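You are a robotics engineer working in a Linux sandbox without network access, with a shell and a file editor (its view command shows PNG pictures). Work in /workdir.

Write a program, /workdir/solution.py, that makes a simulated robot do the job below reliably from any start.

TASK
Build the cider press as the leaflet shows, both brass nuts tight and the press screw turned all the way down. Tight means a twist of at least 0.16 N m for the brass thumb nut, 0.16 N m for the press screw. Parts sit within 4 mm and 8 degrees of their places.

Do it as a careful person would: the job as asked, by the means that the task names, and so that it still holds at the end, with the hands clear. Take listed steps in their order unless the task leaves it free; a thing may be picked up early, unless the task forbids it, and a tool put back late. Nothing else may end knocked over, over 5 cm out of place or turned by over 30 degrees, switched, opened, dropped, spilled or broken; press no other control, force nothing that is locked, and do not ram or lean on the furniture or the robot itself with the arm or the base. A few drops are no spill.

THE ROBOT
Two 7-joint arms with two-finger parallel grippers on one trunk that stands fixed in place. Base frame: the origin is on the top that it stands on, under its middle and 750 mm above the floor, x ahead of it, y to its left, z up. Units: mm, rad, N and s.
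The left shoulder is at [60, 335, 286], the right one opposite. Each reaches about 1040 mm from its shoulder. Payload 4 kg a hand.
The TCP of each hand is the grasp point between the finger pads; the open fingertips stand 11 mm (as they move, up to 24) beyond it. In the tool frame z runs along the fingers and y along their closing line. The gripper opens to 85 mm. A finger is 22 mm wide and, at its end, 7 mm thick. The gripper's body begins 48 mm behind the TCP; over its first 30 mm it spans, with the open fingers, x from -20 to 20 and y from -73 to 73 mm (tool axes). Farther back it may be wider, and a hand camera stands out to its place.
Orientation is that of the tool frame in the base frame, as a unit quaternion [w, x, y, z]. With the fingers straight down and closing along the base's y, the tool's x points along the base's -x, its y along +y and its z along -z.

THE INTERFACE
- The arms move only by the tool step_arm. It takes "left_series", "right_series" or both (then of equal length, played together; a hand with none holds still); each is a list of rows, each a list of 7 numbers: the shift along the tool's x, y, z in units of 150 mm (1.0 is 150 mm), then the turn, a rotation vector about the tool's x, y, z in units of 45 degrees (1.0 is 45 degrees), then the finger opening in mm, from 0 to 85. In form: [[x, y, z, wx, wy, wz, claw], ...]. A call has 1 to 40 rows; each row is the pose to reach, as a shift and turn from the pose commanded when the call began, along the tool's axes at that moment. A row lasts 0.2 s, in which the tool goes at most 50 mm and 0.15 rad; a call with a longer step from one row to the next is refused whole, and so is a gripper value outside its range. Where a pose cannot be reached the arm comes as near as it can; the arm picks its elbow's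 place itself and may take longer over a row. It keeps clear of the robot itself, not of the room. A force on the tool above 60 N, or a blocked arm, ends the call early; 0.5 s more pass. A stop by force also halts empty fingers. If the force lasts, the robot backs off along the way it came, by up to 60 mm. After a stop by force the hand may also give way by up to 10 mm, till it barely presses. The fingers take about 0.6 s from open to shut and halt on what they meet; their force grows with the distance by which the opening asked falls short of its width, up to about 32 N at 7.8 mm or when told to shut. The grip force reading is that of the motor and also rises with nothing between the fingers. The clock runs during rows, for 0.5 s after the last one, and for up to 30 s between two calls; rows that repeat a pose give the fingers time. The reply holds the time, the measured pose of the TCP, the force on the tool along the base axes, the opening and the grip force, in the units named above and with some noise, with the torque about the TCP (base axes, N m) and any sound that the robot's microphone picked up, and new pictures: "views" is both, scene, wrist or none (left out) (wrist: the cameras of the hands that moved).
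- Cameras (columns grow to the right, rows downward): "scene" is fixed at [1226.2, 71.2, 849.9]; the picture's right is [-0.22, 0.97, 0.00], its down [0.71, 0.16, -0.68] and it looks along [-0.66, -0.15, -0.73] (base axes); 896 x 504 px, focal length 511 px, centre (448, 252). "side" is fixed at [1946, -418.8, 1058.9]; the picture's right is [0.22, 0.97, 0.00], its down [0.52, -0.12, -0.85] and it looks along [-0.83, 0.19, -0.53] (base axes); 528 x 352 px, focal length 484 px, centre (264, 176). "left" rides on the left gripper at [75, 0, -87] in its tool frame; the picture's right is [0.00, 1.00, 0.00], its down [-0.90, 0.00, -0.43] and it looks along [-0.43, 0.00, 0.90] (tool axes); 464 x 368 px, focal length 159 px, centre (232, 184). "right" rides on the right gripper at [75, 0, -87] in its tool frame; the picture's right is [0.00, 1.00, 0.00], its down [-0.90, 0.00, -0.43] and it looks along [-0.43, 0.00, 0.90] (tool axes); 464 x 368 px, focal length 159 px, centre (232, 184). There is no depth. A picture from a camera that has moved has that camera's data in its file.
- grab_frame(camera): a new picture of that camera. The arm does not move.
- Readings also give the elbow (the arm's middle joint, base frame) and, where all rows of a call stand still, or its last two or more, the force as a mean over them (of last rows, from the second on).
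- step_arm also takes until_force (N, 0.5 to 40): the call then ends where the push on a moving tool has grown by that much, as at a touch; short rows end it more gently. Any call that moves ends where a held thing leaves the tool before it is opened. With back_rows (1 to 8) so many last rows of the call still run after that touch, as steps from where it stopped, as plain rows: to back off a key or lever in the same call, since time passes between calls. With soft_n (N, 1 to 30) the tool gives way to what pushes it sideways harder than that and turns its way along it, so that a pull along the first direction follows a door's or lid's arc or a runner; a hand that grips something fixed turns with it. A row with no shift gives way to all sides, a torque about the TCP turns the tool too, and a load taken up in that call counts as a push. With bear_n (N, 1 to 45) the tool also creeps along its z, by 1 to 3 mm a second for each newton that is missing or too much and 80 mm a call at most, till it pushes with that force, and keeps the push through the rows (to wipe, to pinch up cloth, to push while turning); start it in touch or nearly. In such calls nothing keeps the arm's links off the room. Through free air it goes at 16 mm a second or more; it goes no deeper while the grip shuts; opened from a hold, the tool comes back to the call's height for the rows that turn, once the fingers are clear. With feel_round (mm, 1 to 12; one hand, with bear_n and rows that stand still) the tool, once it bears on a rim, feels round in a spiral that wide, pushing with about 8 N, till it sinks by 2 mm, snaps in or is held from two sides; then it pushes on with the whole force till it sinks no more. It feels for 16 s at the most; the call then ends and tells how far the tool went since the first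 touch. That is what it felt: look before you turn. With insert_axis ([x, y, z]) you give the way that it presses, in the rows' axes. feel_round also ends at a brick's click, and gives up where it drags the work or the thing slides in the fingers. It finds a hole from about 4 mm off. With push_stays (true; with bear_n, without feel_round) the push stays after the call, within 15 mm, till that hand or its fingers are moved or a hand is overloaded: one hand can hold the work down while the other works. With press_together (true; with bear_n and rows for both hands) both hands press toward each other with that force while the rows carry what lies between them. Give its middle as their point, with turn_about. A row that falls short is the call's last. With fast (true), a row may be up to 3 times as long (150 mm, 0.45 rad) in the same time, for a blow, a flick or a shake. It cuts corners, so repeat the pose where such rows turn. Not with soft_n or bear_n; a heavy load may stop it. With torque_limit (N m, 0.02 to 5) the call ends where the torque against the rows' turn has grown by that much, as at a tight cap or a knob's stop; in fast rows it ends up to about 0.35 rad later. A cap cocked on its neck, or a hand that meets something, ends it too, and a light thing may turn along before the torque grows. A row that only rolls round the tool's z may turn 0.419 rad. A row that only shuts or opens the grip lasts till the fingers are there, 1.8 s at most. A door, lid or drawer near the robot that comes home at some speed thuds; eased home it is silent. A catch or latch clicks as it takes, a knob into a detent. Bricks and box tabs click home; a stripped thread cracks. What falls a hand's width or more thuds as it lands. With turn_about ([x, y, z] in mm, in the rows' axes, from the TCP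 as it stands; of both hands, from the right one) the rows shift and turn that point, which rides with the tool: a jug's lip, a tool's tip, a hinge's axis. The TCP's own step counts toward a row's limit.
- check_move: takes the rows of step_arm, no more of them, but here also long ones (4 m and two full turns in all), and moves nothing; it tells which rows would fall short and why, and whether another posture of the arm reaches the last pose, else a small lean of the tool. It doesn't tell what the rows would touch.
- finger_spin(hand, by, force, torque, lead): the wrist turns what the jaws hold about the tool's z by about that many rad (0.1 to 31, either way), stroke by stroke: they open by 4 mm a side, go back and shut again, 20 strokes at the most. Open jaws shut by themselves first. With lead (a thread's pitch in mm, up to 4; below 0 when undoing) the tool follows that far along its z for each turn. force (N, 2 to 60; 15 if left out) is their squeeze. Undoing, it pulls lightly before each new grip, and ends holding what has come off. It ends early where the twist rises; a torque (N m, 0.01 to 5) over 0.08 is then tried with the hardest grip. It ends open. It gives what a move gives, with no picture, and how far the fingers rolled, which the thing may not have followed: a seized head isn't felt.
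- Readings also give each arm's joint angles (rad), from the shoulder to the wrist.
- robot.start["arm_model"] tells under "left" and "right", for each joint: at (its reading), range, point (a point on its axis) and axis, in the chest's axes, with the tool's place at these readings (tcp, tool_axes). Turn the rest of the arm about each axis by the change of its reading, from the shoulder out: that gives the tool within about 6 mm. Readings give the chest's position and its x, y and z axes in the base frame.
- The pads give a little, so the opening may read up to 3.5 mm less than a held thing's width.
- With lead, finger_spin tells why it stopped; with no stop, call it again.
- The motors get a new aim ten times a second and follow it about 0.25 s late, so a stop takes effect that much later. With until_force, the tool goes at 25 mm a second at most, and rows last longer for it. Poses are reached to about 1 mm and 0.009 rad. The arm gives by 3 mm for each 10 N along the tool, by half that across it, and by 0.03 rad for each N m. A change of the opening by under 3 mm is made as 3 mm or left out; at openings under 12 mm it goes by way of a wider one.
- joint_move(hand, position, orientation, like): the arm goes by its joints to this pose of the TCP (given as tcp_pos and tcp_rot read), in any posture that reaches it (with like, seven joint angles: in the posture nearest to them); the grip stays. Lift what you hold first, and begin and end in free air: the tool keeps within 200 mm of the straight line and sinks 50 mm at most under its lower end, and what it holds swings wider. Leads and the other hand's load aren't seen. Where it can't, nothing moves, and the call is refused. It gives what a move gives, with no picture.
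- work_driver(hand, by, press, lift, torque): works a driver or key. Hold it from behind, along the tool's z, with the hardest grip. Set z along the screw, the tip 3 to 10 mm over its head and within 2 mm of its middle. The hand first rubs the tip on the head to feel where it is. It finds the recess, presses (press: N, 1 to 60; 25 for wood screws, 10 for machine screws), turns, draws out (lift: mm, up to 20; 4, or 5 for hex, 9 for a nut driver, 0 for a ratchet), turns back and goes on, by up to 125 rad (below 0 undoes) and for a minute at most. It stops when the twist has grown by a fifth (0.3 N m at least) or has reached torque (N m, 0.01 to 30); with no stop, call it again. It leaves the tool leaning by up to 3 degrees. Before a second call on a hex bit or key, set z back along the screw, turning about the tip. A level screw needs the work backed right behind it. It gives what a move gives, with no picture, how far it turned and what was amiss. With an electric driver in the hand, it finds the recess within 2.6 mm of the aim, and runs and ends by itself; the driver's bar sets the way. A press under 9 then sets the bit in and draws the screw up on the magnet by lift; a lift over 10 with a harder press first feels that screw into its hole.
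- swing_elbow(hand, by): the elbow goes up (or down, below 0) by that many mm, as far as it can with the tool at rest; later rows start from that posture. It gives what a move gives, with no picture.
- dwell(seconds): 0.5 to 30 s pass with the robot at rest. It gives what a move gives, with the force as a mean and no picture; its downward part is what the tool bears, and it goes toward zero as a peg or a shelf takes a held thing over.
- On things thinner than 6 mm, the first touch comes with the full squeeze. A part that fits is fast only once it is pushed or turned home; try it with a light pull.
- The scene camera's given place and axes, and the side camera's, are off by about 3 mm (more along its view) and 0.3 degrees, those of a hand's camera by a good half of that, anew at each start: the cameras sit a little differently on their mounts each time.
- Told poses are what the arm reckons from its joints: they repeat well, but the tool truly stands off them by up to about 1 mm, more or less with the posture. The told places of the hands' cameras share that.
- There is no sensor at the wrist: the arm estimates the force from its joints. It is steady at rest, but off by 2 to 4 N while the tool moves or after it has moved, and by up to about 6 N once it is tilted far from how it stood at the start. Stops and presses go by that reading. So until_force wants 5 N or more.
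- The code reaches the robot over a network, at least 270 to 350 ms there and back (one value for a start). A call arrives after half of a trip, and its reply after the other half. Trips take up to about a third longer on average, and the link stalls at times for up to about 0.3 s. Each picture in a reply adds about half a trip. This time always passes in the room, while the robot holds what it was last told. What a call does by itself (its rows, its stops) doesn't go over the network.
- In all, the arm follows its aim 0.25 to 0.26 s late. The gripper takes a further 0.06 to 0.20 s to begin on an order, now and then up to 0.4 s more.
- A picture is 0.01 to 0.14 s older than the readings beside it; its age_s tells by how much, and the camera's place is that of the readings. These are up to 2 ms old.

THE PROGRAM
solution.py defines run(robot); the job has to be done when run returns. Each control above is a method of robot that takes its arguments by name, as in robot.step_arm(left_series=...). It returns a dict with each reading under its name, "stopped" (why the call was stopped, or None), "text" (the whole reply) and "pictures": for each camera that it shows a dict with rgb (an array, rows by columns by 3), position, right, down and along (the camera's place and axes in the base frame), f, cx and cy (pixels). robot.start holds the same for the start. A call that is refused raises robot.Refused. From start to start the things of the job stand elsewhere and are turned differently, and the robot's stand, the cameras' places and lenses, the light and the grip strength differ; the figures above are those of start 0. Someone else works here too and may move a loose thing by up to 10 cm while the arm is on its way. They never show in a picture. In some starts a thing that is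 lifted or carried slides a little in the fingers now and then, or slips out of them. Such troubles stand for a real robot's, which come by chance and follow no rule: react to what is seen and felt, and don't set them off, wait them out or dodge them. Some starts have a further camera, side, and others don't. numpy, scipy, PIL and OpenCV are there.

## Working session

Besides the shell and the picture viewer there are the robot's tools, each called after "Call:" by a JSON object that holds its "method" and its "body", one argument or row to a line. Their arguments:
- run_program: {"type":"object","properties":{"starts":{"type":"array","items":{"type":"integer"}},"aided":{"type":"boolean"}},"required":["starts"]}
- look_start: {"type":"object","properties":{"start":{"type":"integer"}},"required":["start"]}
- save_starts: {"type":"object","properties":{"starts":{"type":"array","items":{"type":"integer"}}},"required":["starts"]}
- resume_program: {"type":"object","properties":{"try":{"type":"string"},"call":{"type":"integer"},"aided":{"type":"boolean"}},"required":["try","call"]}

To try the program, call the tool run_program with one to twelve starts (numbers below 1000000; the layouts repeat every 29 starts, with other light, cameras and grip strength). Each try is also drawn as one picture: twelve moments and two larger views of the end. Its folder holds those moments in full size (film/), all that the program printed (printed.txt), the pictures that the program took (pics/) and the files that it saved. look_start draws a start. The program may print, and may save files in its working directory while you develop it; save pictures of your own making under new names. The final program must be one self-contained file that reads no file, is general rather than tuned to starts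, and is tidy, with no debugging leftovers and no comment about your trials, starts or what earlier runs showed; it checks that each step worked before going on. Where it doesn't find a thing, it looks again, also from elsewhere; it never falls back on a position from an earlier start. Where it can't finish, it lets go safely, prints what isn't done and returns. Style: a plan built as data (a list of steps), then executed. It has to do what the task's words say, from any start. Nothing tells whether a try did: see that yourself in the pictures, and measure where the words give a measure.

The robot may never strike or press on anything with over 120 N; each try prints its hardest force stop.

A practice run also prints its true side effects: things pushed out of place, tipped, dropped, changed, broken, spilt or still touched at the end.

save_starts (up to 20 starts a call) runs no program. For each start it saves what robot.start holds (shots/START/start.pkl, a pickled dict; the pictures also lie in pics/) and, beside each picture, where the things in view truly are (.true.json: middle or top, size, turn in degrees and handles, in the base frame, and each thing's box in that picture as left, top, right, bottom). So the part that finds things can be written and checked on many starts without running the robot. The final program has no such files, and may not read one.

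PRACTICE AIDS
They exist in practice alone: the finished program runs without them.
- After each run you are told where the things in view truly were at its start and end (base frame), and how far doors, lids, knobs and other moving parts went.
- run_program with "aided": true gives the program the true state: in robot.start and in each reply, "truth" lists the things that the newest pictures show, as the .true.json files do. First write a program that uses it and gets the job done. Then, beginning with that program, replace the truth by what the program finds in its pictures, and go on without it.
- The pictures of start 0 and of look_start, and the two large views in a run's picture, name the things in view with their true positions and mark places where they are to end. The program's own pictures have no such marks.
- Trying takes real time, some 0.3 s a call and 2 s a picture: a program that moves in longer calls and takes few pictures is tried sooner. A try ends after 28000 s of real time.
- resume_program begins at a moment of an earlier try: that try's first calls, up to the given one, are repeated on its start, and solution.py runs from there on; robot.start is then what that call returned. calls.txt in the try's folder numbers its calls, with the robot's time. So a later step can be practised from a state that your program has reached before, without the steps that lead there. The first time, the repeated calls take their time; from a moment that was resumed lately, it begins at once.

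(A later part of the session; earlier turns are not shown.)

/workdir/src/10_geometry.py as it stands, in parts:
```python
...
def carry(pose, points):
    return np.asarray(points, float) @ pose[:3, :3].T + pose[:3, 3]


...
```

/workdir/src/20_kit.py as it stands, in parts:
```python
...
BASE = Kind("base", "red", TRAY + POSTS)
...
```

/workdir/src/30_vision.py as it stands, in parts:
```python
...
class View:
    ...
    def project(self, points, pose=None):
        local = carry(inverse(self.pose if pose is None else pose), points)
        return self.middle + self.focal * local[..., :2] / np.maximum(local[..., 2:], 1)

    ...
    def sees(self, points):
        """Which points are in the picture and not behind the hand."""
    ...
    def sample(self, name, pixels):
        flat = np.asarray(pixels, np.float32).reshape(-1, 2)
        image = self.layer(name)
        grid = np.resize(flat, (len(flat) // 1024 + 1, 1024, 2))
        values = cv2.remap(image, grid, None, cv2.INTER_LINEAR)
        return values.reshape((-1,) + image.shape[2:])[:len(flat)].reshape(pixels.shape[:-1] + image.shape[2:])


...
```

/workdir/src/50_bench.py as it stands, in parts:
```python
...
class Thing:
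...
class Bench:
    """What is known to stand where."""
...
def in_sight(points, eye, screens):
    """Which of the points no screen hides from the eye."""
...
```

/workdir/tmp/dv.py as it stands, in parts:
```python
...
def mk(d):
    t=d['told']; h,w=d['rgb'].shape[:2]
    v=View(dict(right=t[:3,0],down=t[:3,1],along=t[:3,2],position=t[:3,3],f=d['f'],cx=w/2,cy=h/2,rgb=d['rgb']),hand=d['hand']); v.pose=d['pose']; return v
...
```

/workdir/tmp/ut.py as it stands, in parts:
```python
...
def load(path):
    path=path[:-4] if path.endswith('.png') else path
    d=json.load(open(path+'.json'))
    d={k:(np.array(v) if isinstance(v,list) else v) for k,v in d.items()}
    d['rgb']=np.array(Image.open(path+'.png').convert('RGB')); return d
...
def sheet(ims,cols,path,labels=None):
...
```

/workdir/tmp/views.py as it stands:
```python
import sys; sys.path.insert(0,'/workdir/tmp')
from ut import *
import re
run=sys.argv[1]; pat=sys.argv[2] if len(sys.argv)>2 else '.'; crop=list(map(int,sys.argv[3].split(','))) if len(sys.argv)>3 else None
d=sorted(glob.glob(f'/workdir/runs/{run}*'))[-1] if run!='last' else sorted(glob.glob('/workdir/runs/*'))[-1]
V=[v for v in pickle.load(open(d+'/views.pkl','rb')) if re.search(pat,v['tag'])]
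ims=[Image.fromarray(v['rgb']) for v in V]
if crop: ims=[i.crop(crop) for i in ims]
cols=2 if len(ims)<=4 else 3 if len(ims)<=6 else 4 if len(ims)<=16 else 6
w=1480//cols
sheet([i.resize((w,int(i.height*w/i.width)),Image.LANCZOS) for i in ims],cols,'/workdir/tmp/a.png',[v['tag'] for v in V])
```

Call:
{"method": "run_program", "body": {
  "starts": [29,33,35,38,41,42,46,48,52,55],
  "aided": true
}}

```text
start 29: the program ran to its end; ended at 103 s after 40 calls; force stops 0; side effects: none; picture: runs/017_start29/film.png
truly, at the start (base frame, mm): oak stave middle [283.0, -304.0, 53.0], turned 45.0 degrees; oak stave middle [313.0, -274.0, 53.0], turned 45.0 degrees; oak stave middle [342.0, -245.0, 53.0], turned 45.0 degrees; oak stave middle [372.0, -215.0, 53.0], turned 45.0 degrees; oak stave middle [241.0, -262.0, 53.0], turned 45.0 degrees; oak stave middle [270.0, -232.0, 53.0], turned 45.0 degrees; oak stave middle [300.0, -202.0, 53.0], turned 45.0 degrees; oak stave middle [330.0, -172.0, 53.0], turned 45.0 degrees; oak stave middle [198.0, -219.0, 53.0], turned 45.0 degrees; oak stave middle [228.0, -189.0, 53.0], turned 45.0 degrees; oak stave middle [257.0, -160.0, 53.0], turned 45.0 degrees; oak stave middle [287.0, -130.0, 53.0], turned 45.0 degrees; iron hoop middle [635.0, 235.0, 17.0], turned 45.0 degrees; oak plunger middle [322.0, -60.0, 53.0], turned 45.0 degrees; thrust cap middle [792.0, 101.0, 17.0], turned 62.0 degrees; press beam middle [716.0, 154.0, 18.0], turned 45.0 degrees
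truly, at the end (base frame, mm): oak stave middle [283.0, -304.0, 53.0], turned 45.0 degrees; oak stave middle [313.0, -274.0, 53.0], turned 45.0 degrees; oak stave middle [342.0, -245.0, 53.0], turned 45.0 degrees; oak stave middle [372.0, -215.0, 53.0], turned 45.0 degrees; oak stave middle [241.0, -262.0, 53.0], turned 45.0 degrees; oak stave middle [270.0, -232.0, 53.0], turned 45.0 degrees; oak stave middle [300.0, -202.0, 53.0], turned 45.0 degrees; oak stave middle [330.0, -172.0, 53.0], turned 45.0 degrees; oak stave middle [198.0, -219.0, 53.0], turned 45.0 degrees; oak stave middle [228.0, -189.0, 53.0], turned 45.0 degrees; oak stave middle [257.0, -160.0, 53.0], turned 45.0 degrees; oak stave middle [287.0, -130.0, 53.0], turned 45.0 degrees; iron hoop middle [635.0, 235.0, 17.0], turned 45.0 degrees; oak plunger middle [322.0, -60.0, 53.0], turned 45.0 degrees; thrust cap middle [792.0, 101.0, 17.0], turned 62.0 degrees; press beam middle [716.0, 154.0, 18.0], turned 45.0 degrees

start 33: the program ran to its end; ended at 104 s after 41 calls; force stops 0; side effects: none; picture: runs/017_start33/film.png
truly, at the start (base frame, mm): oak stave middle [283.0, -304.0, 53.0], turned 45.0 degrees; oak stave middle [313.0, -274.0, 53.0], turned 45.0 degrees; oak stave middle [342.0, -245.0, 53.0], turned 45.0 degrees; oak stave middle [372.0, -215.0, 53.0], turned 45.0 degrees; oak stave middle [241.0, -262.0, 53.0], turned 45.0 degrees; oak stave middle [270.0, -232.0, 53.0], turned 45.0 degrees; oak stave middle [300.0, -202.0, 53.0], turned 45.0 degrees; oak stave middle [330.0, -172.0, 53.0], turned 45.0 degrees; oak stave middle [198.0, -219.0, 53.0], turned 45.0 degrees; oak stave middle [228.0, -189.0, 53.0], turned 45.0 degrees; oak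 stave middle [257.0, -160.0, 53.0], turned 45.0 degrees; oak stave middle [287.0, -130.0, 53.0], turned 45.0 degrees; iron hoop middle [635.0, 235.0, 17.0], turned 45.0 degrees; oak plunger middle [322.0, -60.0, 53.0], turned 45.0 degrees; thrust cap middle [677.0, 29.0, 17.0], turned -41.0 degrees; press beam middle [716.0, 154.0, 18.0], turned 45.0 degrees
truly, at the end (base frame, mm): oak stave middle [283.0, -304.0, 53.0], turned 45.0 degrees; oak stave middle [313.0, -274.0, 53.0], turned 45.0 degrees; oak stave middle [342.0, -245.0, 53.0], turned 45.0 degrees; oak stave middle [372.0, -215.0, 53.0], turned 45.0 degrees; oak stave middle [241.0, -262.0, 53.0], turned 45.0 degrees; oak stave middle [270.0, -232.0, 53.0], turned 45.0 degrees; oak stave middle [300.0, -202.0, 53.0], turned 45.0 degrees; oak stave middle [330.0, -172.0, 53.0], turned 45.0 degrees; oak stave middle [198.0, -219.0, 53.0], turned 45.0 degrees; oak stave middle [228.0, -189.0, 53.0], turned 45.0 degrees; oak stave middle [257.0, -160.0, 53.0], turned 45.0 degrees; oak stave middle [287.0, -130.0, 53.0], turned 45.0 degrees; iron hoop middle [635.0, 235.0, 17.0], turned 45.0 degrees; oak plunger middle [322.0, -60.0, 53.0], turned 45.0 degrees; thrust cap middle [677.0, 29.0, 17.0], turned -41.0 degrees; press beam middle [716.0, 154.0, 18.0], turned 45.0 degrees

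start 35: the program ran to its end; ended at 101 s after 40 calls; force stops 0; side effects: none; picture: runs/017_start35/film.png
truly, at the start (base frame, mm): oak stave middle [283.0, -304.0, 53.0], turned 45.0 degrees; oak stave middle [313.0, -274.0, 53.0], turned 45.0 degrees; oak stave middle [342.0, -245.0, 53.0], turned 45.0 degrees; oak stave middle [372.0, -215.0, 53.0], turned 45.0 degrees; oak stave middle [241.0, -262.0, 53.0], turned 45.0 degrees; oak stave middle [270.0, -232.0, 53.0], turned 45.0 degrees; oak stave middle [300.0, -202.0, 53.0], turned 45.0 degrees; oak stave middle [330.0, -172.0, 53.0], turned 45.0 degrees; oak stave middle [198.0, -219.0, 53.0], turned 45.0 degrees; oak stave middle [228.0, -189.0, 53.0], turned 45.0 degrees; oak stave middle [257.0, -160.0, 53.0], turned 45.0 degrees; oak stave middle [287.0, -130.0, 53.0], turned 45.0 degrees; iron hoop middle [653.0, 252.0, 17.0], turned -124.0 degrees; oak plunger middle [539.0, -176.0, 51.0], turned 134.0 degrees; thrust cap middle [685.0, 5.0, 17.0], turned 2.0 degrees; press beam middle [716.0, 154.0, 18.0], turned 45.0 degrees
truly, at the end (base frame, mm): oak stave middle [283.0, -304.0, 53.0], turned 45.0 degrees; oak stave middle [313.0, -274.0, 53.0], turned 45.0 degrees; oak stave middle [342.0, -245.0, 53.0], turned 45.0 degrees; oak stave middle [372.0, -215.0, 53.0], turned 45.0 degrees; oak stave middle [241.0, -262.0, 53.0], turned 45.0 degrees; oak stave middle [270.0, -232.0, 53.0], turned 45.0 degrees; oak stave middle [300.0, -202.0, 53.0], turned 45.0 degrees; oak stave middle [330.0, -172.0, 53.0], turned 45.0 degrees; oak stave middle [198.0, -219.0, 53.0], turned 45.0 degrees; oak stave middle [228.0, -189.0, 53.0], turned 45.0 degrees; oak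 stave middle [257.0, -160.0, 53.0], turned 45.0 degrees; oak stave middle [287.0, -130.0, 53.0], turned 45.0 degrees; iron hoop middle [653.0, 252.0, 17.0], turned -124.0 degrees; oak plunger middle [539.0, -176.0, 51.0], turned 134.0 degrees; thrust cap middle [685.0, 5.0, 17.0], turned 2.0 degrees; press beam middle [716.0, 154.0, 18.0], turned 45.0 degrees

start 38: the program ran to its end; ended at 102 s after 41 calls; force stops 0; side effects: none; picture: runs/017_start38/film.png
truly, at the start (base frame, mm): oak stave middle [283.0, -233.0, 53.0], turned 45.0 degrees; oak stave middle [313.0, -204.0, 53.0], turned 45.0 degrees; oak stave middle [342.0, -174.0, 53.0], turned 45.0 degrees; oak stave middle [372.0, -144.0, 53.0], turned 45.0 degrees; oak stave middle [240.0, -191.0, 53.0], turned 45.0 degrees; oak stave middle [270.0, -161.0, 53.0], turned 45.0 degrees; oak stave middle [300.0, -132.0, 53.0], turned 45.0 degrees; oak stave middle [330.0, -102.0, 53.0], turned 45.0 degrees; oak stave middle [198.0, -148.0, 53.0], turned 45.0 degrees; oak stave middle [228.0, -119.0, 53.0], turned 45.0 degrees; oak stave middle [257.0, -89.0, 53.0], turned 45.0 degrees; oak stave middle [287.0, -59.0, 53.0], turned 45.0 degrees; iron hoop middle [635.0, 305.0, 17.0], turned 45.0 degrees; oak plunger middle [322.0, 11.0, 53.0], turned 45.0 degrees; thrust cap middle [620.0, 8.0, 17.0], turned -81.0 degrees; press beam middle [858.0, 316.0, 9.0], turned 135.0 degrees
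truly, at the end (base frame, mm): oak stave middle [283.0, -233.0, 53.0], turned 45.0 degrees; oak stave middle [313.0, -204.0, 53.0], turned 45.0 degrees; oak stave middle [342.0, -174.0, 53.0], turned 45.0 degrees; oak stave middle [372.0, -144.0, 53.0], turned 45.0 degrees; oak stave middle [240.0, -191.0, 53.0], turned 45.0 degrees; oak stave middle [270.0, -161.0, 53.0], turned 45.0 degrees; oak stave middle [300.0, -132.0, 53.0], turned 45.0 degrees; oak stave middle [330.0, -102.0, 53.0], turned 45.0 degrees; oak stave middle [198.0, -148.0, 53.0], turned 45.0 degrees; oak stave middle [228.0, -119.0, 53.0], turned 45.0 degrees; oak stave middle [257.0, -89.0, 53.0], turned 45.0 degrees; oak stave middle [287.0, -59.0, 53.0], turned 45.0 degrees; iron hoop middle [635.0, 305.0, 17.0], turned 45.0 degrees; oak plunger middle [322.0, 11.0, 53.0], turned 45.0 degrees; thrust cap middle [620.0, 8.0, 17.0], turned -81.0 degrees; press beam middle [858.0, 316.0, 9.0], turned 135.0 degrees

start 41: the program ran to its end; ended at 110 s after 44 calls; force stops 0; side effects: none; picture: runs/017_start41/film.png
truly, at the start (base frame, mm): oak stave middle [283.0, -233.0, 53.0], turned 45.0 degrees; oak stave middle [313.0, -204.0, 53.0], turned 45.0 degrees; oak stave middle [342.0, -174.0, 53.0], turned 45.0 degrees; oak stave middle [372.0, -144.0, 53.0], turned 45.0 degrees; oak stave middle [240.0, -191.0, 53.0], turned 45.0 degrees; oak stave middle [270.0, -161.0, 53.0], turned 45.0 degrees; oak stave middle [300.0, -132.0, 53.0], turned 45.0 degrees; oak stave middle [330.0, -102.0, 53.0], turned 45.0 degrees; oak stave middle [198.0, -148.0, 53.0], turned 45.0 degrees; oak stave middle [228.0, -119.0, 53.0], turned 45.0 degrees; oak stave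 middle [257.0, -89.0, 53.0], turned 45.0 degrees; oak stave middle [287.0, -59.0, 53.0], turned 45.0 degrees; iron hoop middle [643.0, 330.0, 17.0], turned 46.0 degrees; oak plunger middle [322.0, 11.0, 53.0], turned 45.0 degrees; thrust cap middle [619.0, 11.0, 17.0], turned 90.0 degrees; press beam middle [716.0, 225.0, 18.0], turned 45.0 degrees
truly, at the end (base frame, mm): oak stave middle [283.0, -233.0, 53.0], turned 45.0 degrees; oak stave middle [313.0, -204.0, 53.0], turned 45.0 degrees; oak stave middle [342.0, -174.0, 53.0], turned 45.0 degrees; oak stave middle [372.0, -144.0, 53.0], turned 45.0 degrees; oak stave middle [240.0, -191.0, 53.0], turned 45.0 degrees; oak stave middle [270.0, -161.0, 53.0], turned 45.0 degrees; oak stave middle [300.0, -132.0, 53.0], turned 45.0 degrees; oak stave middle [330.0, -102.0, 53.0], turned 45.0 degrees; oak stave middle [198.0, -148.0, 53.0], turned 45.0 degrees; oak stave middle [228.0, -119.0, 53.0], turned 45.0 degrees; oak stave middle [257.0, -89.0, 53.0], turned 45.0 degrees; oak stave middle [287.0, -59.0, 53.0], turned 45.0 degrees; iron hoop middle [643.0, 330.0, 17.0], turned 46.0 degrees; oak plunger middle [322.0, 11.0, 53.0], turned 45.0 degrees; thrust cap middle [619.0, 11.0, 17.0], turned 90.0 degrees; press beam middle [716.0, 225.0, 18.0], turned 45.0 degrees

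start 42: the program ran to its end; ended at 104 s after 40 calls; force stops 0; side effects: none; picture: runs/017_start42/film.png
truly, at the start (base frame, mm): oak stave middle [283.0, -304.0, 53.0], turned 45.0 degrees; oak stave middle [313.0, -274.0, 53.0], turned 45.0 degrees; oak stave middle [342.0, -245.0, 53.0], turned 45.0 degrees; oak stave middle [372.0, -215.0, 53.0], turned 45.0 degrees; oak stave middle [241.0, -262.0, 53.0], turned 45.0 degrees; oak stave middle [270.0, -232.0, 53.0], turned 45.0 degrees; oak stave middle [300.0, -202.0, 53.0], turned 45.0 degrees; oak stave middle [330.0, -172.0, 53.0], turned 45.0 degrees; oak stave middle [198.0, -219.0, 53.0], turned 45.0 degrees; oak stave middle [228.0, -189.0, 53.0], turned 45.0 degrees; oak stave middle [257.0, -160.0, 53.0], turned 45.0 degrees; oak stave middle [287.0, -130.0, 53.0], turned 45.0 degrees; iron hoop middle [635.0, 235.0, 17.0], turned 45.0 degrees; oak plunger middle [322.0, -60.0, 53.0], turned 45.0 degrees; thrust cap middle [713.0, 79.0, 17.0], turned -119.0 degrees; press beam middle [716.0, 154.0, 18.0], turned 45.0 degrees
truly, at the end (base frame, mm): oak stave middle [283.0, -304.0, 53.0], turned 45.0 degrees; oak stave middle [313.0, -274.0, 53.0], turned 45.0 degrees; oak stave middle [342.0, -245.0, 53.0], turned 45.0 degrees; oak stave middle [372.0, -215.0, 53.0], turned 45.0 degrees; oak stave middle [241.0, -262.0, 53.0], turned 45.0 degrees; oak stave middle [270.0, -232.0, 53.0], turned 45.0 degrees; oak stave middle [300.0, -202.0, 53.0], turned 45.0 degrees; oak stave middle [330.0, -172.0, 53.0], turned 45.0 degrees; oak stave middle [198.0, -219.0, 53.0], turned 45.0 degrees; oak stave middle [228.0, -189.0, 53.0], turned 45.0 degrees; oak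 stave middle [257.0, -160.0, 53.0], turned 45.0 degrees; oak stave middle [287.0, -130.0, 53.0], turned 45.0 degrees; iron hoop middle [635.0, 235.0, 17.0], turned 45.0 degrees; oak plunger middle [322.0, -60.0, 53.0], turned 45.0 degrees; thrust cap middle [713.0, 79.0, 17.0], turned -119.0 degrees; press beam middle [716.0, 154.0, 18.0], turned 45.0 degrees

start 46: the program ran to its end; ended at 105 s after 41 calls; force stops 0; side effects: none; picture: runs/017_start46/film.png
truly, at the start (base frame, mm): oak stave middle [283.0, -304.0, 53.0], turned 45.0 degrees; oak stave middle [313.0, -274.0, 53.0], turned 45.0 degrees; oak stave middle [342.0, -245.0, 53.0], turned 45.0 degrees; oak stave middle [372.0, -215.0, 53.0], turned 45.0 degrees; oak stave middle [241.0, -262.0, 53.0], turned 45.0 degrees; oak stave middle [270.0, -232.0, 53.0], turned 45.0 degrees; oak stave middle [300.0, -202.0, 53.0], turned 45.0 degrees; oak stave middle [330.0, -172.0, 53.0], turned 45.0 degrees; oak stave middle [198.0, -219.0, 53.0], turned 45.0 degrees; oak stave middle [228.0, -189.0, 53.0], turned 45.0 degrees; oak stave middle [257.0, -160.0, 53.0], turned 45.0 degrees; oak stave middle [287.0, -130.0, 53.0], turned 45.0 degrees; iron hoop middle [623.0, 271.0, 17.0], turned -138.0 degrees; oak plunger middle [322.0, -60.0, 53.0], turned 45.0 degrees; thrust cap middle [736.0, 36.0, 15.0], turned 177.0 degrees; press beam middle [716.0, 154.0, 18.0], turned 45.0 degrees
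truly, at the end (base frame, mm): oak stave middle [283.0, -304.0, 53.0], turned 45.0 degrees; oak stave middle [313.0, -274.0, 53.0], turned 45.0 degrees; oak stave middle [342.0, -245.0, 53.0], turned 45.0 degrees; oak stave middle [372.0, -215.0, 53.0], turned 45.0 degrees; oak stave middle [241.0, -262.0, 53.0], turned 45.0 degrees; oak stave middle [270.0, -232.0, 53.0], turned 45.0 degrees; oak stave middle [300.0, -202.0, 53.0], turned 45.0 degrees; oak stave middle [330.0, -172.0, 53.0], turned 45.0 degrees; oak stave middle [198.0, -219.0, 53.0], turned 45.0 degrees; oak stave middle [228.0, -189.0, 53.0], turned 45.0 degrees; oak stave middle [257.0, -160.0, 53.0], turned 45.0 degrees; oak stave middle [287.0, -130.0, 53.0], turned 45.0 degrees; iron hoop middle [623.0, 271.0, 17.0], turned -138.0 degrees; oak plunger middle [322.0, -60.0, 53.0], turned 45.0 degrees; thrust cap middle [736.0, 36.0, 15.0], turned 177.0 degrees; press beam middle [716.0, 154.0, 18.0], turned 45.0 degrees

start 48: the program ran to its end; ended at 107 s after 41 calls; force stops 0; side effects: none; picture: runs/017_start48/film.png
truly, at the start (base frame, mm): oak stave middle [283.0, -304.0, 53.0], turned 45.0 degrees; oak stave middle [313.0, -274.0, 53.0], turned 45.0 degrees; oak stave middle [342.0, -245.0, 53.0], turned 45.0 degrees; oak stave middle [372.0, -215.0, 53.0], turned 45.0 degrees; oak stave middle [241.0, -262.0, 53.0], turned 45.0 degrees; oak stave middle [270.0, -232.0, 53.0], turned 45.0 degrees; oak stave middle [300.0, -202.0, 53.0], turned 45.0 degrees; oak stave middle [330.0, -172.0, 53.0], turned 45.0 degrees; oak stave middle [198.0, -219.0, 53.0], turned 45.0 degrees; oak stave middle [228.0, -189.0, 53.0], turned 45.0 degrees;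 oak stave middle [257.0, -160.0, 53.0], turned 45.0 degrees; oak stave middle [287.0, -130.0, 53.0], turned 45.0 degrees; iron hoop middle [670.0, 277.0, 17.0], turned -148.0 degrees; oak plunger middle [322.0, -60.0, 53.0], turned 45.0 degrees; thrust cap middle [644.0, -60.0, 14.0], turned -70.0 degrees; press beam middle [716.0, 154.0, 18.0], turned 45.0 degrees
truly, at the end (base frame, mm): oak stave middle [283.0, -304.0, 53.0], turned 45.0 degrees; oak stave middle [313.0, -274.0, 53.0], turned 45.0 degrees; oak stave middle [342.0, -245.0, 53.0], turned 45.0 degrees; oak stave middle [372.0, -215.0, 53.0], turned 45.0 degrees; oak stave middle [241.0, -262.0, 53.0], turned 45.0 degrees; oak stave middle [270.0, -232.0, 53.0], turned 45.0 degrees; oak stave middle [300.0, -202.0, 53.0], turned 45.0 degrees; oak stave middle [330.0, -172.0, 53.0], turned 45.0 degrees; oak stave middle [198.0, -219.0, 53.0], turned 45.0 degrees; oak stave middle [228.0, -189.0, 53.0], turned 45.0 degrees; oak stave middle [257.0, -160.0, 53.0], turned 45.0 degrees; oak stave middle [287.0, -130.0, 53.0], turned 45.0 degrees; iron hoop middle [670.0, 277.0, 17.0], turned -148.0 degrees; oak plunger middle [322.0, -60.0, 53.0], turned 45.0 degrees; thrust cap middle [644.0, -60.0, 14.0], turned -70.0 degrees; press beam middle [716.0, 154.0, 18.0], turned 45.0 degrees

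start 52: the program ran to its end; ended at 101 s after 40 calls; force stops 0; side effects: none; picture: runs/017_start52/film.png
truly, at the start (base frame, mm): oak stave middle [283.0, -304.0, 53.0], turned 45.0 degrees; oak stave middle [313.0, -274.0, 53.0], turned 45.0 degrees; oak stave middle [342.0, -245.0, 53.0], turned 45.0 degrees; oak stave middle [372.0, -215.0, 53.0], turned 45.0 degrees; oak stave middle [241.0, -262.0, 53.0], turned 45.0 degrees; oak stave middle [270.0, -232.0, 53.0], turned 45.0 degrees; oak stave middle [300.0, -202.0, 53.0], turned 45.0 degrees; oak stave middle [330.0, -172.0, 53.0], turned 45.0 degrees; oak stave middle [198.0, -219.0, 53.0], turned 45.0 degrees; oak stave middle [228.0, -189.0, 53.0], turned 45.0 degrees; oak stave middle [257.0, -160.0, 53.0], turned 45.0 degrees; oak stave middle [287.0, -130.0, 53.0], turned 45.0 degrees; iron hoop middle [635.0, 235.0, 17.0], turned 45.0 degrees; oak plunger middle [322.0, -60.0, 53.0], turned 45.0 degrees; thrust cap middle [693.0, 50.0, 17.0], turned 45.0 degrees; press beam middle [774.0, 195.0, 18.0], turned -136.0 degrees
truly, at the end (base frame, mm): oak stave middle [283.0, -304.0, 53.0], turned 45.0 degrees; oak stave middle [313.0, -274.0, 53.0], turned 45.0 degrees; oak stave middle [342.0, -245.0, 53.0], turned 45.0 degrees; oak stave middle [372.0, -215.0, 53.0], turned 45.0 degrees; oak stave middle [241.0, -262.0, 53.0], turned 45.0 degrees; oak stave middle [270.0, -232.0, 53.0], turned 45.0 degrees; oak stave middle [300.0, -202.0, 53.0], turned 45.0 degrees; oak stave middle [330.0, -172.0, 53.0], turned 45.0 degrees; oak stave middle [198.0, -219.0, 53.0], turned 45.0 degrees; oak stave middle [228.0, -189.0, 53.0], turned 45.0 degrees; oak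 stave middle [257.0, -160.0, 53.0], turned 45.0 degrees; oak stave middle [287.0, -130.0, 53.0], turned 45.0 degrees; iron hoop middle [635.0, 235.0, 17.0], turned 45.0 degrees; oak plunger middle [322.0, -60.0, 53.0], turned 45.0 degrees; thrust cap middle [693.0, 50.0, 17.0], turned 45.0 degrees; press beam middle [774.0, 195.0, 18.0], turned -136.0 degrees

start 55: the program ran to its end; ended at 101 s after 40 calls; force stops 0; side effects: none; picture: runs/017_start55/film.png
truly, at the start (base frame, mm): oak stave middle [283.0, -304.0, 53.0], turned 45.0 degrees; oak stave middle [313.0, -274.0, 53.0], turned 45.0 degrees; oak stave middle [342.0, -245.0, 53.0], turned 45.0 degrees; oak stave middle [372.0, -215.0, 53.0], turned 45.0 degrees; oak stave middle [241.0, -262.0, 53.0], turned 45.0 degrees; oak stave middle [270.0, -232.0, 53.0], turned 45.0 degrees; oak stave middle [300.0, -202.0, 53.0], turned 45.0 degrees; oak stave middle [330.0, -172.0, 53.0], turned 45.0 degrees; oak stave middle [198.0, -219.0, 53.0], turned 45.0 degrees; oak stave middle [228.0, -189.0, 53.0], turned 45.0 degrees; oak stave middle [257.0, -160.0, 53.0], turned 45.0 degrees; oak stave middle [287.0, -130.0, 53.0], turned 45.0 degrees; iron hoop middle [672.0, 314.0, 17.0], turned 43.0 degrees; oak plunger middle [322.0, -60.0, 53.0], turned 45.0 degrees; thrust cap middle [607.0, 123.0, 17.0], turned -163.0 degrees; press beam middle [734.0, 227.0, 18.0], turned 47.0 degrees
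truly, at the end (base frame, mm): oak stave middle [283.0, -304.0, 53.0], turned 45.0 degrees; oak stave middle [313.0, -274.0, 53.0], turned 45.0 degrees; oak stave middle [342.0, -245.0, 53.0], turned 45.0 degrees; oak stave middle [372.0, -215.0, 53.0], turned 45.0 degrees; oak stave middle [241.0, -262.0, 53.0], turned 45.0 degrees; oak stave middle [270.0, -232.0, 53.0], turned 45.0 degrees; oak stave middle [300.0, -202.0, 53.0], turned 45.0 degrees; oak stave middle [330.0, -172.0, 53.0], turned 45.0 degrees; oak stave middle [198.0, -219.0, 53.0], turned 45.0 degrees; oak stave middle [228.0, -189.0, 53.0], turned 45.0 degrees; oak stave middle [257.0, -160.0, 53.0], turned 45.0 degrees; oak stave middle [287.0, -130.0, 53.0], turned 45.0 degrees; iron hoop middle [672.0, 314.0, 17.0], turned 43.0 degrees; oak plunger middle [322.0, -60.0, 53.0], turned 45.0 degrees; thrust cap middle [607.0, 123.0, 17.0], turned -163.0 degrees; press beam middle [734.0, 227.0, 18.0], turned 47.0 degrees
```

```bash
cd /workdir; grep -h "FIT\|time\|#" runs/017*/log.txt | cut -c1-200; python tmp/views.py 017_start33 'sur'
```

```text
FIT left [484.26  10.95   0.     0.     0.   782.78] [-1.6  -0.06  1.84  2.66 -0.51  0.62] 28.479468822479248
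FIT right [483.41  10.38   0.     0.     0.   781.75] [-0.76  3.51 -3.07  6.89  5.39  8.52] 48.557944774627686
time 80.31430959701538 40
FIT left [484.26  11.58   0.     0.     0.   787.67] [-0.52 -0.04  1.8   0.32 -3.9   2.7 ] 30.524707794189453
FIT right [484.1   10.53   0.     0.     0.   784.52] [-3.2   0.28 -3.1  -3.19 -1.27  5.14] 52.183799505233765
time 85.19300985336304 41
FIT left [484.38  10.96   0.     0.     0.   784.64] [-0.7   1.55 -1.13  2.62  1.45  1.02] 25.90230441093445
FIT right [483.55  11.1    0.     0.     0.   786.95] [-4.03  1.17  0.08 -1.54  2.01 -2.39] 43.79112505912781
time 74.7644739151001 40
FIT left [483.95  81.6    0.     0.     0.   787.22] [-2.12  1.17 -3.71 -1.19  0.37 -1.04] 30.3723623752594
FIT right [484.02  81.73   0.     0.     0.   786.02] [-2.4  -1.36 -2.66  1.11 -1.45 -1.46] 51.07686805725098
time 80.18974614143372 41
FIT left [483.1   82.22   0.     0.     0.   785.87] [-0.8   0.11 -5.53 -0.11  4.89  0.56] 35.319374084472656
   #18 swing_elbow t=50.6 left hand out of reach, approached as far as the arm can: row 1
FIT right [485.05  80.85   0.     0.     0.   782.72] [-2.16 -0.22  0.99  2.22 -3.41  2.21] 55.177271366119385
time 82.26824378967285 44
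FIT left [484.1   10.88   0.     0.     0.   784.23] [ 1.46 -1.77  1.1  -0.2  -5.13 -0.8 ] 28.651329040527344
FIT right [484.35  10.06   0.     0.     0.   785.87] [-0.99 -0.1   0.63 -0.85  2.51 -1.57] 49.21572208404541
time 81.53768730163574 40
FIT left [483.58  10.87   0.     0.     0.   785.03] [-1.77 -0.96 -1.4   3.05 -1.85  0.97] 29.096101760864258
FIT right [484.31  11.38   0.     0.     0.   787.88] [ 1.   -0.88  2.05  2.1   2.03 -5.09] 47.5880172252655
time 79.59070491790771 41
FIT left [484.29  10.58   0.     0.     0.   782.24] [ 1.1  -0.61  0.69 -0.89 -3.45  0.92] 31.05733585357666
FIT right [484.53  10.07   0.     0.     0.   783.15] [-0.12  0.06  2.63  0.8   1.22 -5.65] 51.44944429397583
time 83.25914192199707 41
FIT left [483.32  10.95   0.     0.     0.   787.95] [ 1.04  0.14 -0.3  -2.58  1.05  0.27] 27.289128303527832
FIT right [484.15  10.88   0.     0.     0.   783.42] [-1.97 -0.61 -5.56  4.9   0.56 -1.27] 46.88008165359497
time 77.37765669822693 40
FIT left [484.53  11.08   0.     0.     0.   785.65] [-0.71  1.09  0.83 -0.1   0.35 -1.2 ] 27.70746088027954
FIT right [484.43  11.06   0.     0.     0.   786.58] [-3.71 -0.36 -1.19  1.73  0.03 -3.24] 47.10975790023804
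time 77.4892578125 40
```

```bash
cd /workdir && cat >> tmp/dv.py <<'E'
def survey(run):
    V=pickle.load(open(glob.glob(f'/workdir/runs/{run}*')[0]+'/views.pkl','rb'))
    press=[v for v in V if 'press' in v][0]['press']
    B=Bench(); B.press=press
    return B,[mk(v) for v in V if v['tag'] in('call','calr','sur')],[mk(v) for v in V if v['tag']=='room'],V[0].get('truth')
RUNS=[r.split('/')[-1] for r in sorted(glob.glob('/workdir/runs/01[67]_*'))]
E
cat > tmp/t_map.py <<'E'
from dv import *
ims=[]
for run in RUNS[:int(sys.argv[2])][int(sys.argv[1]):]:
    B,vs,room,T=survey(run)
    us,ws=np.meshgrid(np.arange(-460,560,3),np.arange(280,-260,-3))
    P=carry(B.press,np.stack([us,ws,0*us+17],-1).reshape(-1,3))
    W=np.array([v.sees(P)&in_sight(P,v.eye,[Thing(BASE,B.press)]) for v in vs+room])/np.array([np.linalg.norm(P-v.eye,axis=1)/v.focal for v in vs+room])**2
    def mp(name): 
        a=np.array([v.sample(name,v.project(P)) for v in vs+room]); a=a.reshape(len(a),len(P),-1)
        return ((W[...,None]*a).sum(0)/(W.sum(0)[:,None]+1e-9)).reshape(us.shape+(-1,))
    ims+=[mp('smooth').astype('u1'),(mp('warm')[...,0]*255).astype('u1'),(mp('dark')[...,0]*255).astype('u1'),(mp('red')[...,0]*255).astype('u1')]
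sheet(ims,4,'/workdir/tmp/a.png')
E
cd tmp && python t_map.py 0 8
```

```text
(no output)
```

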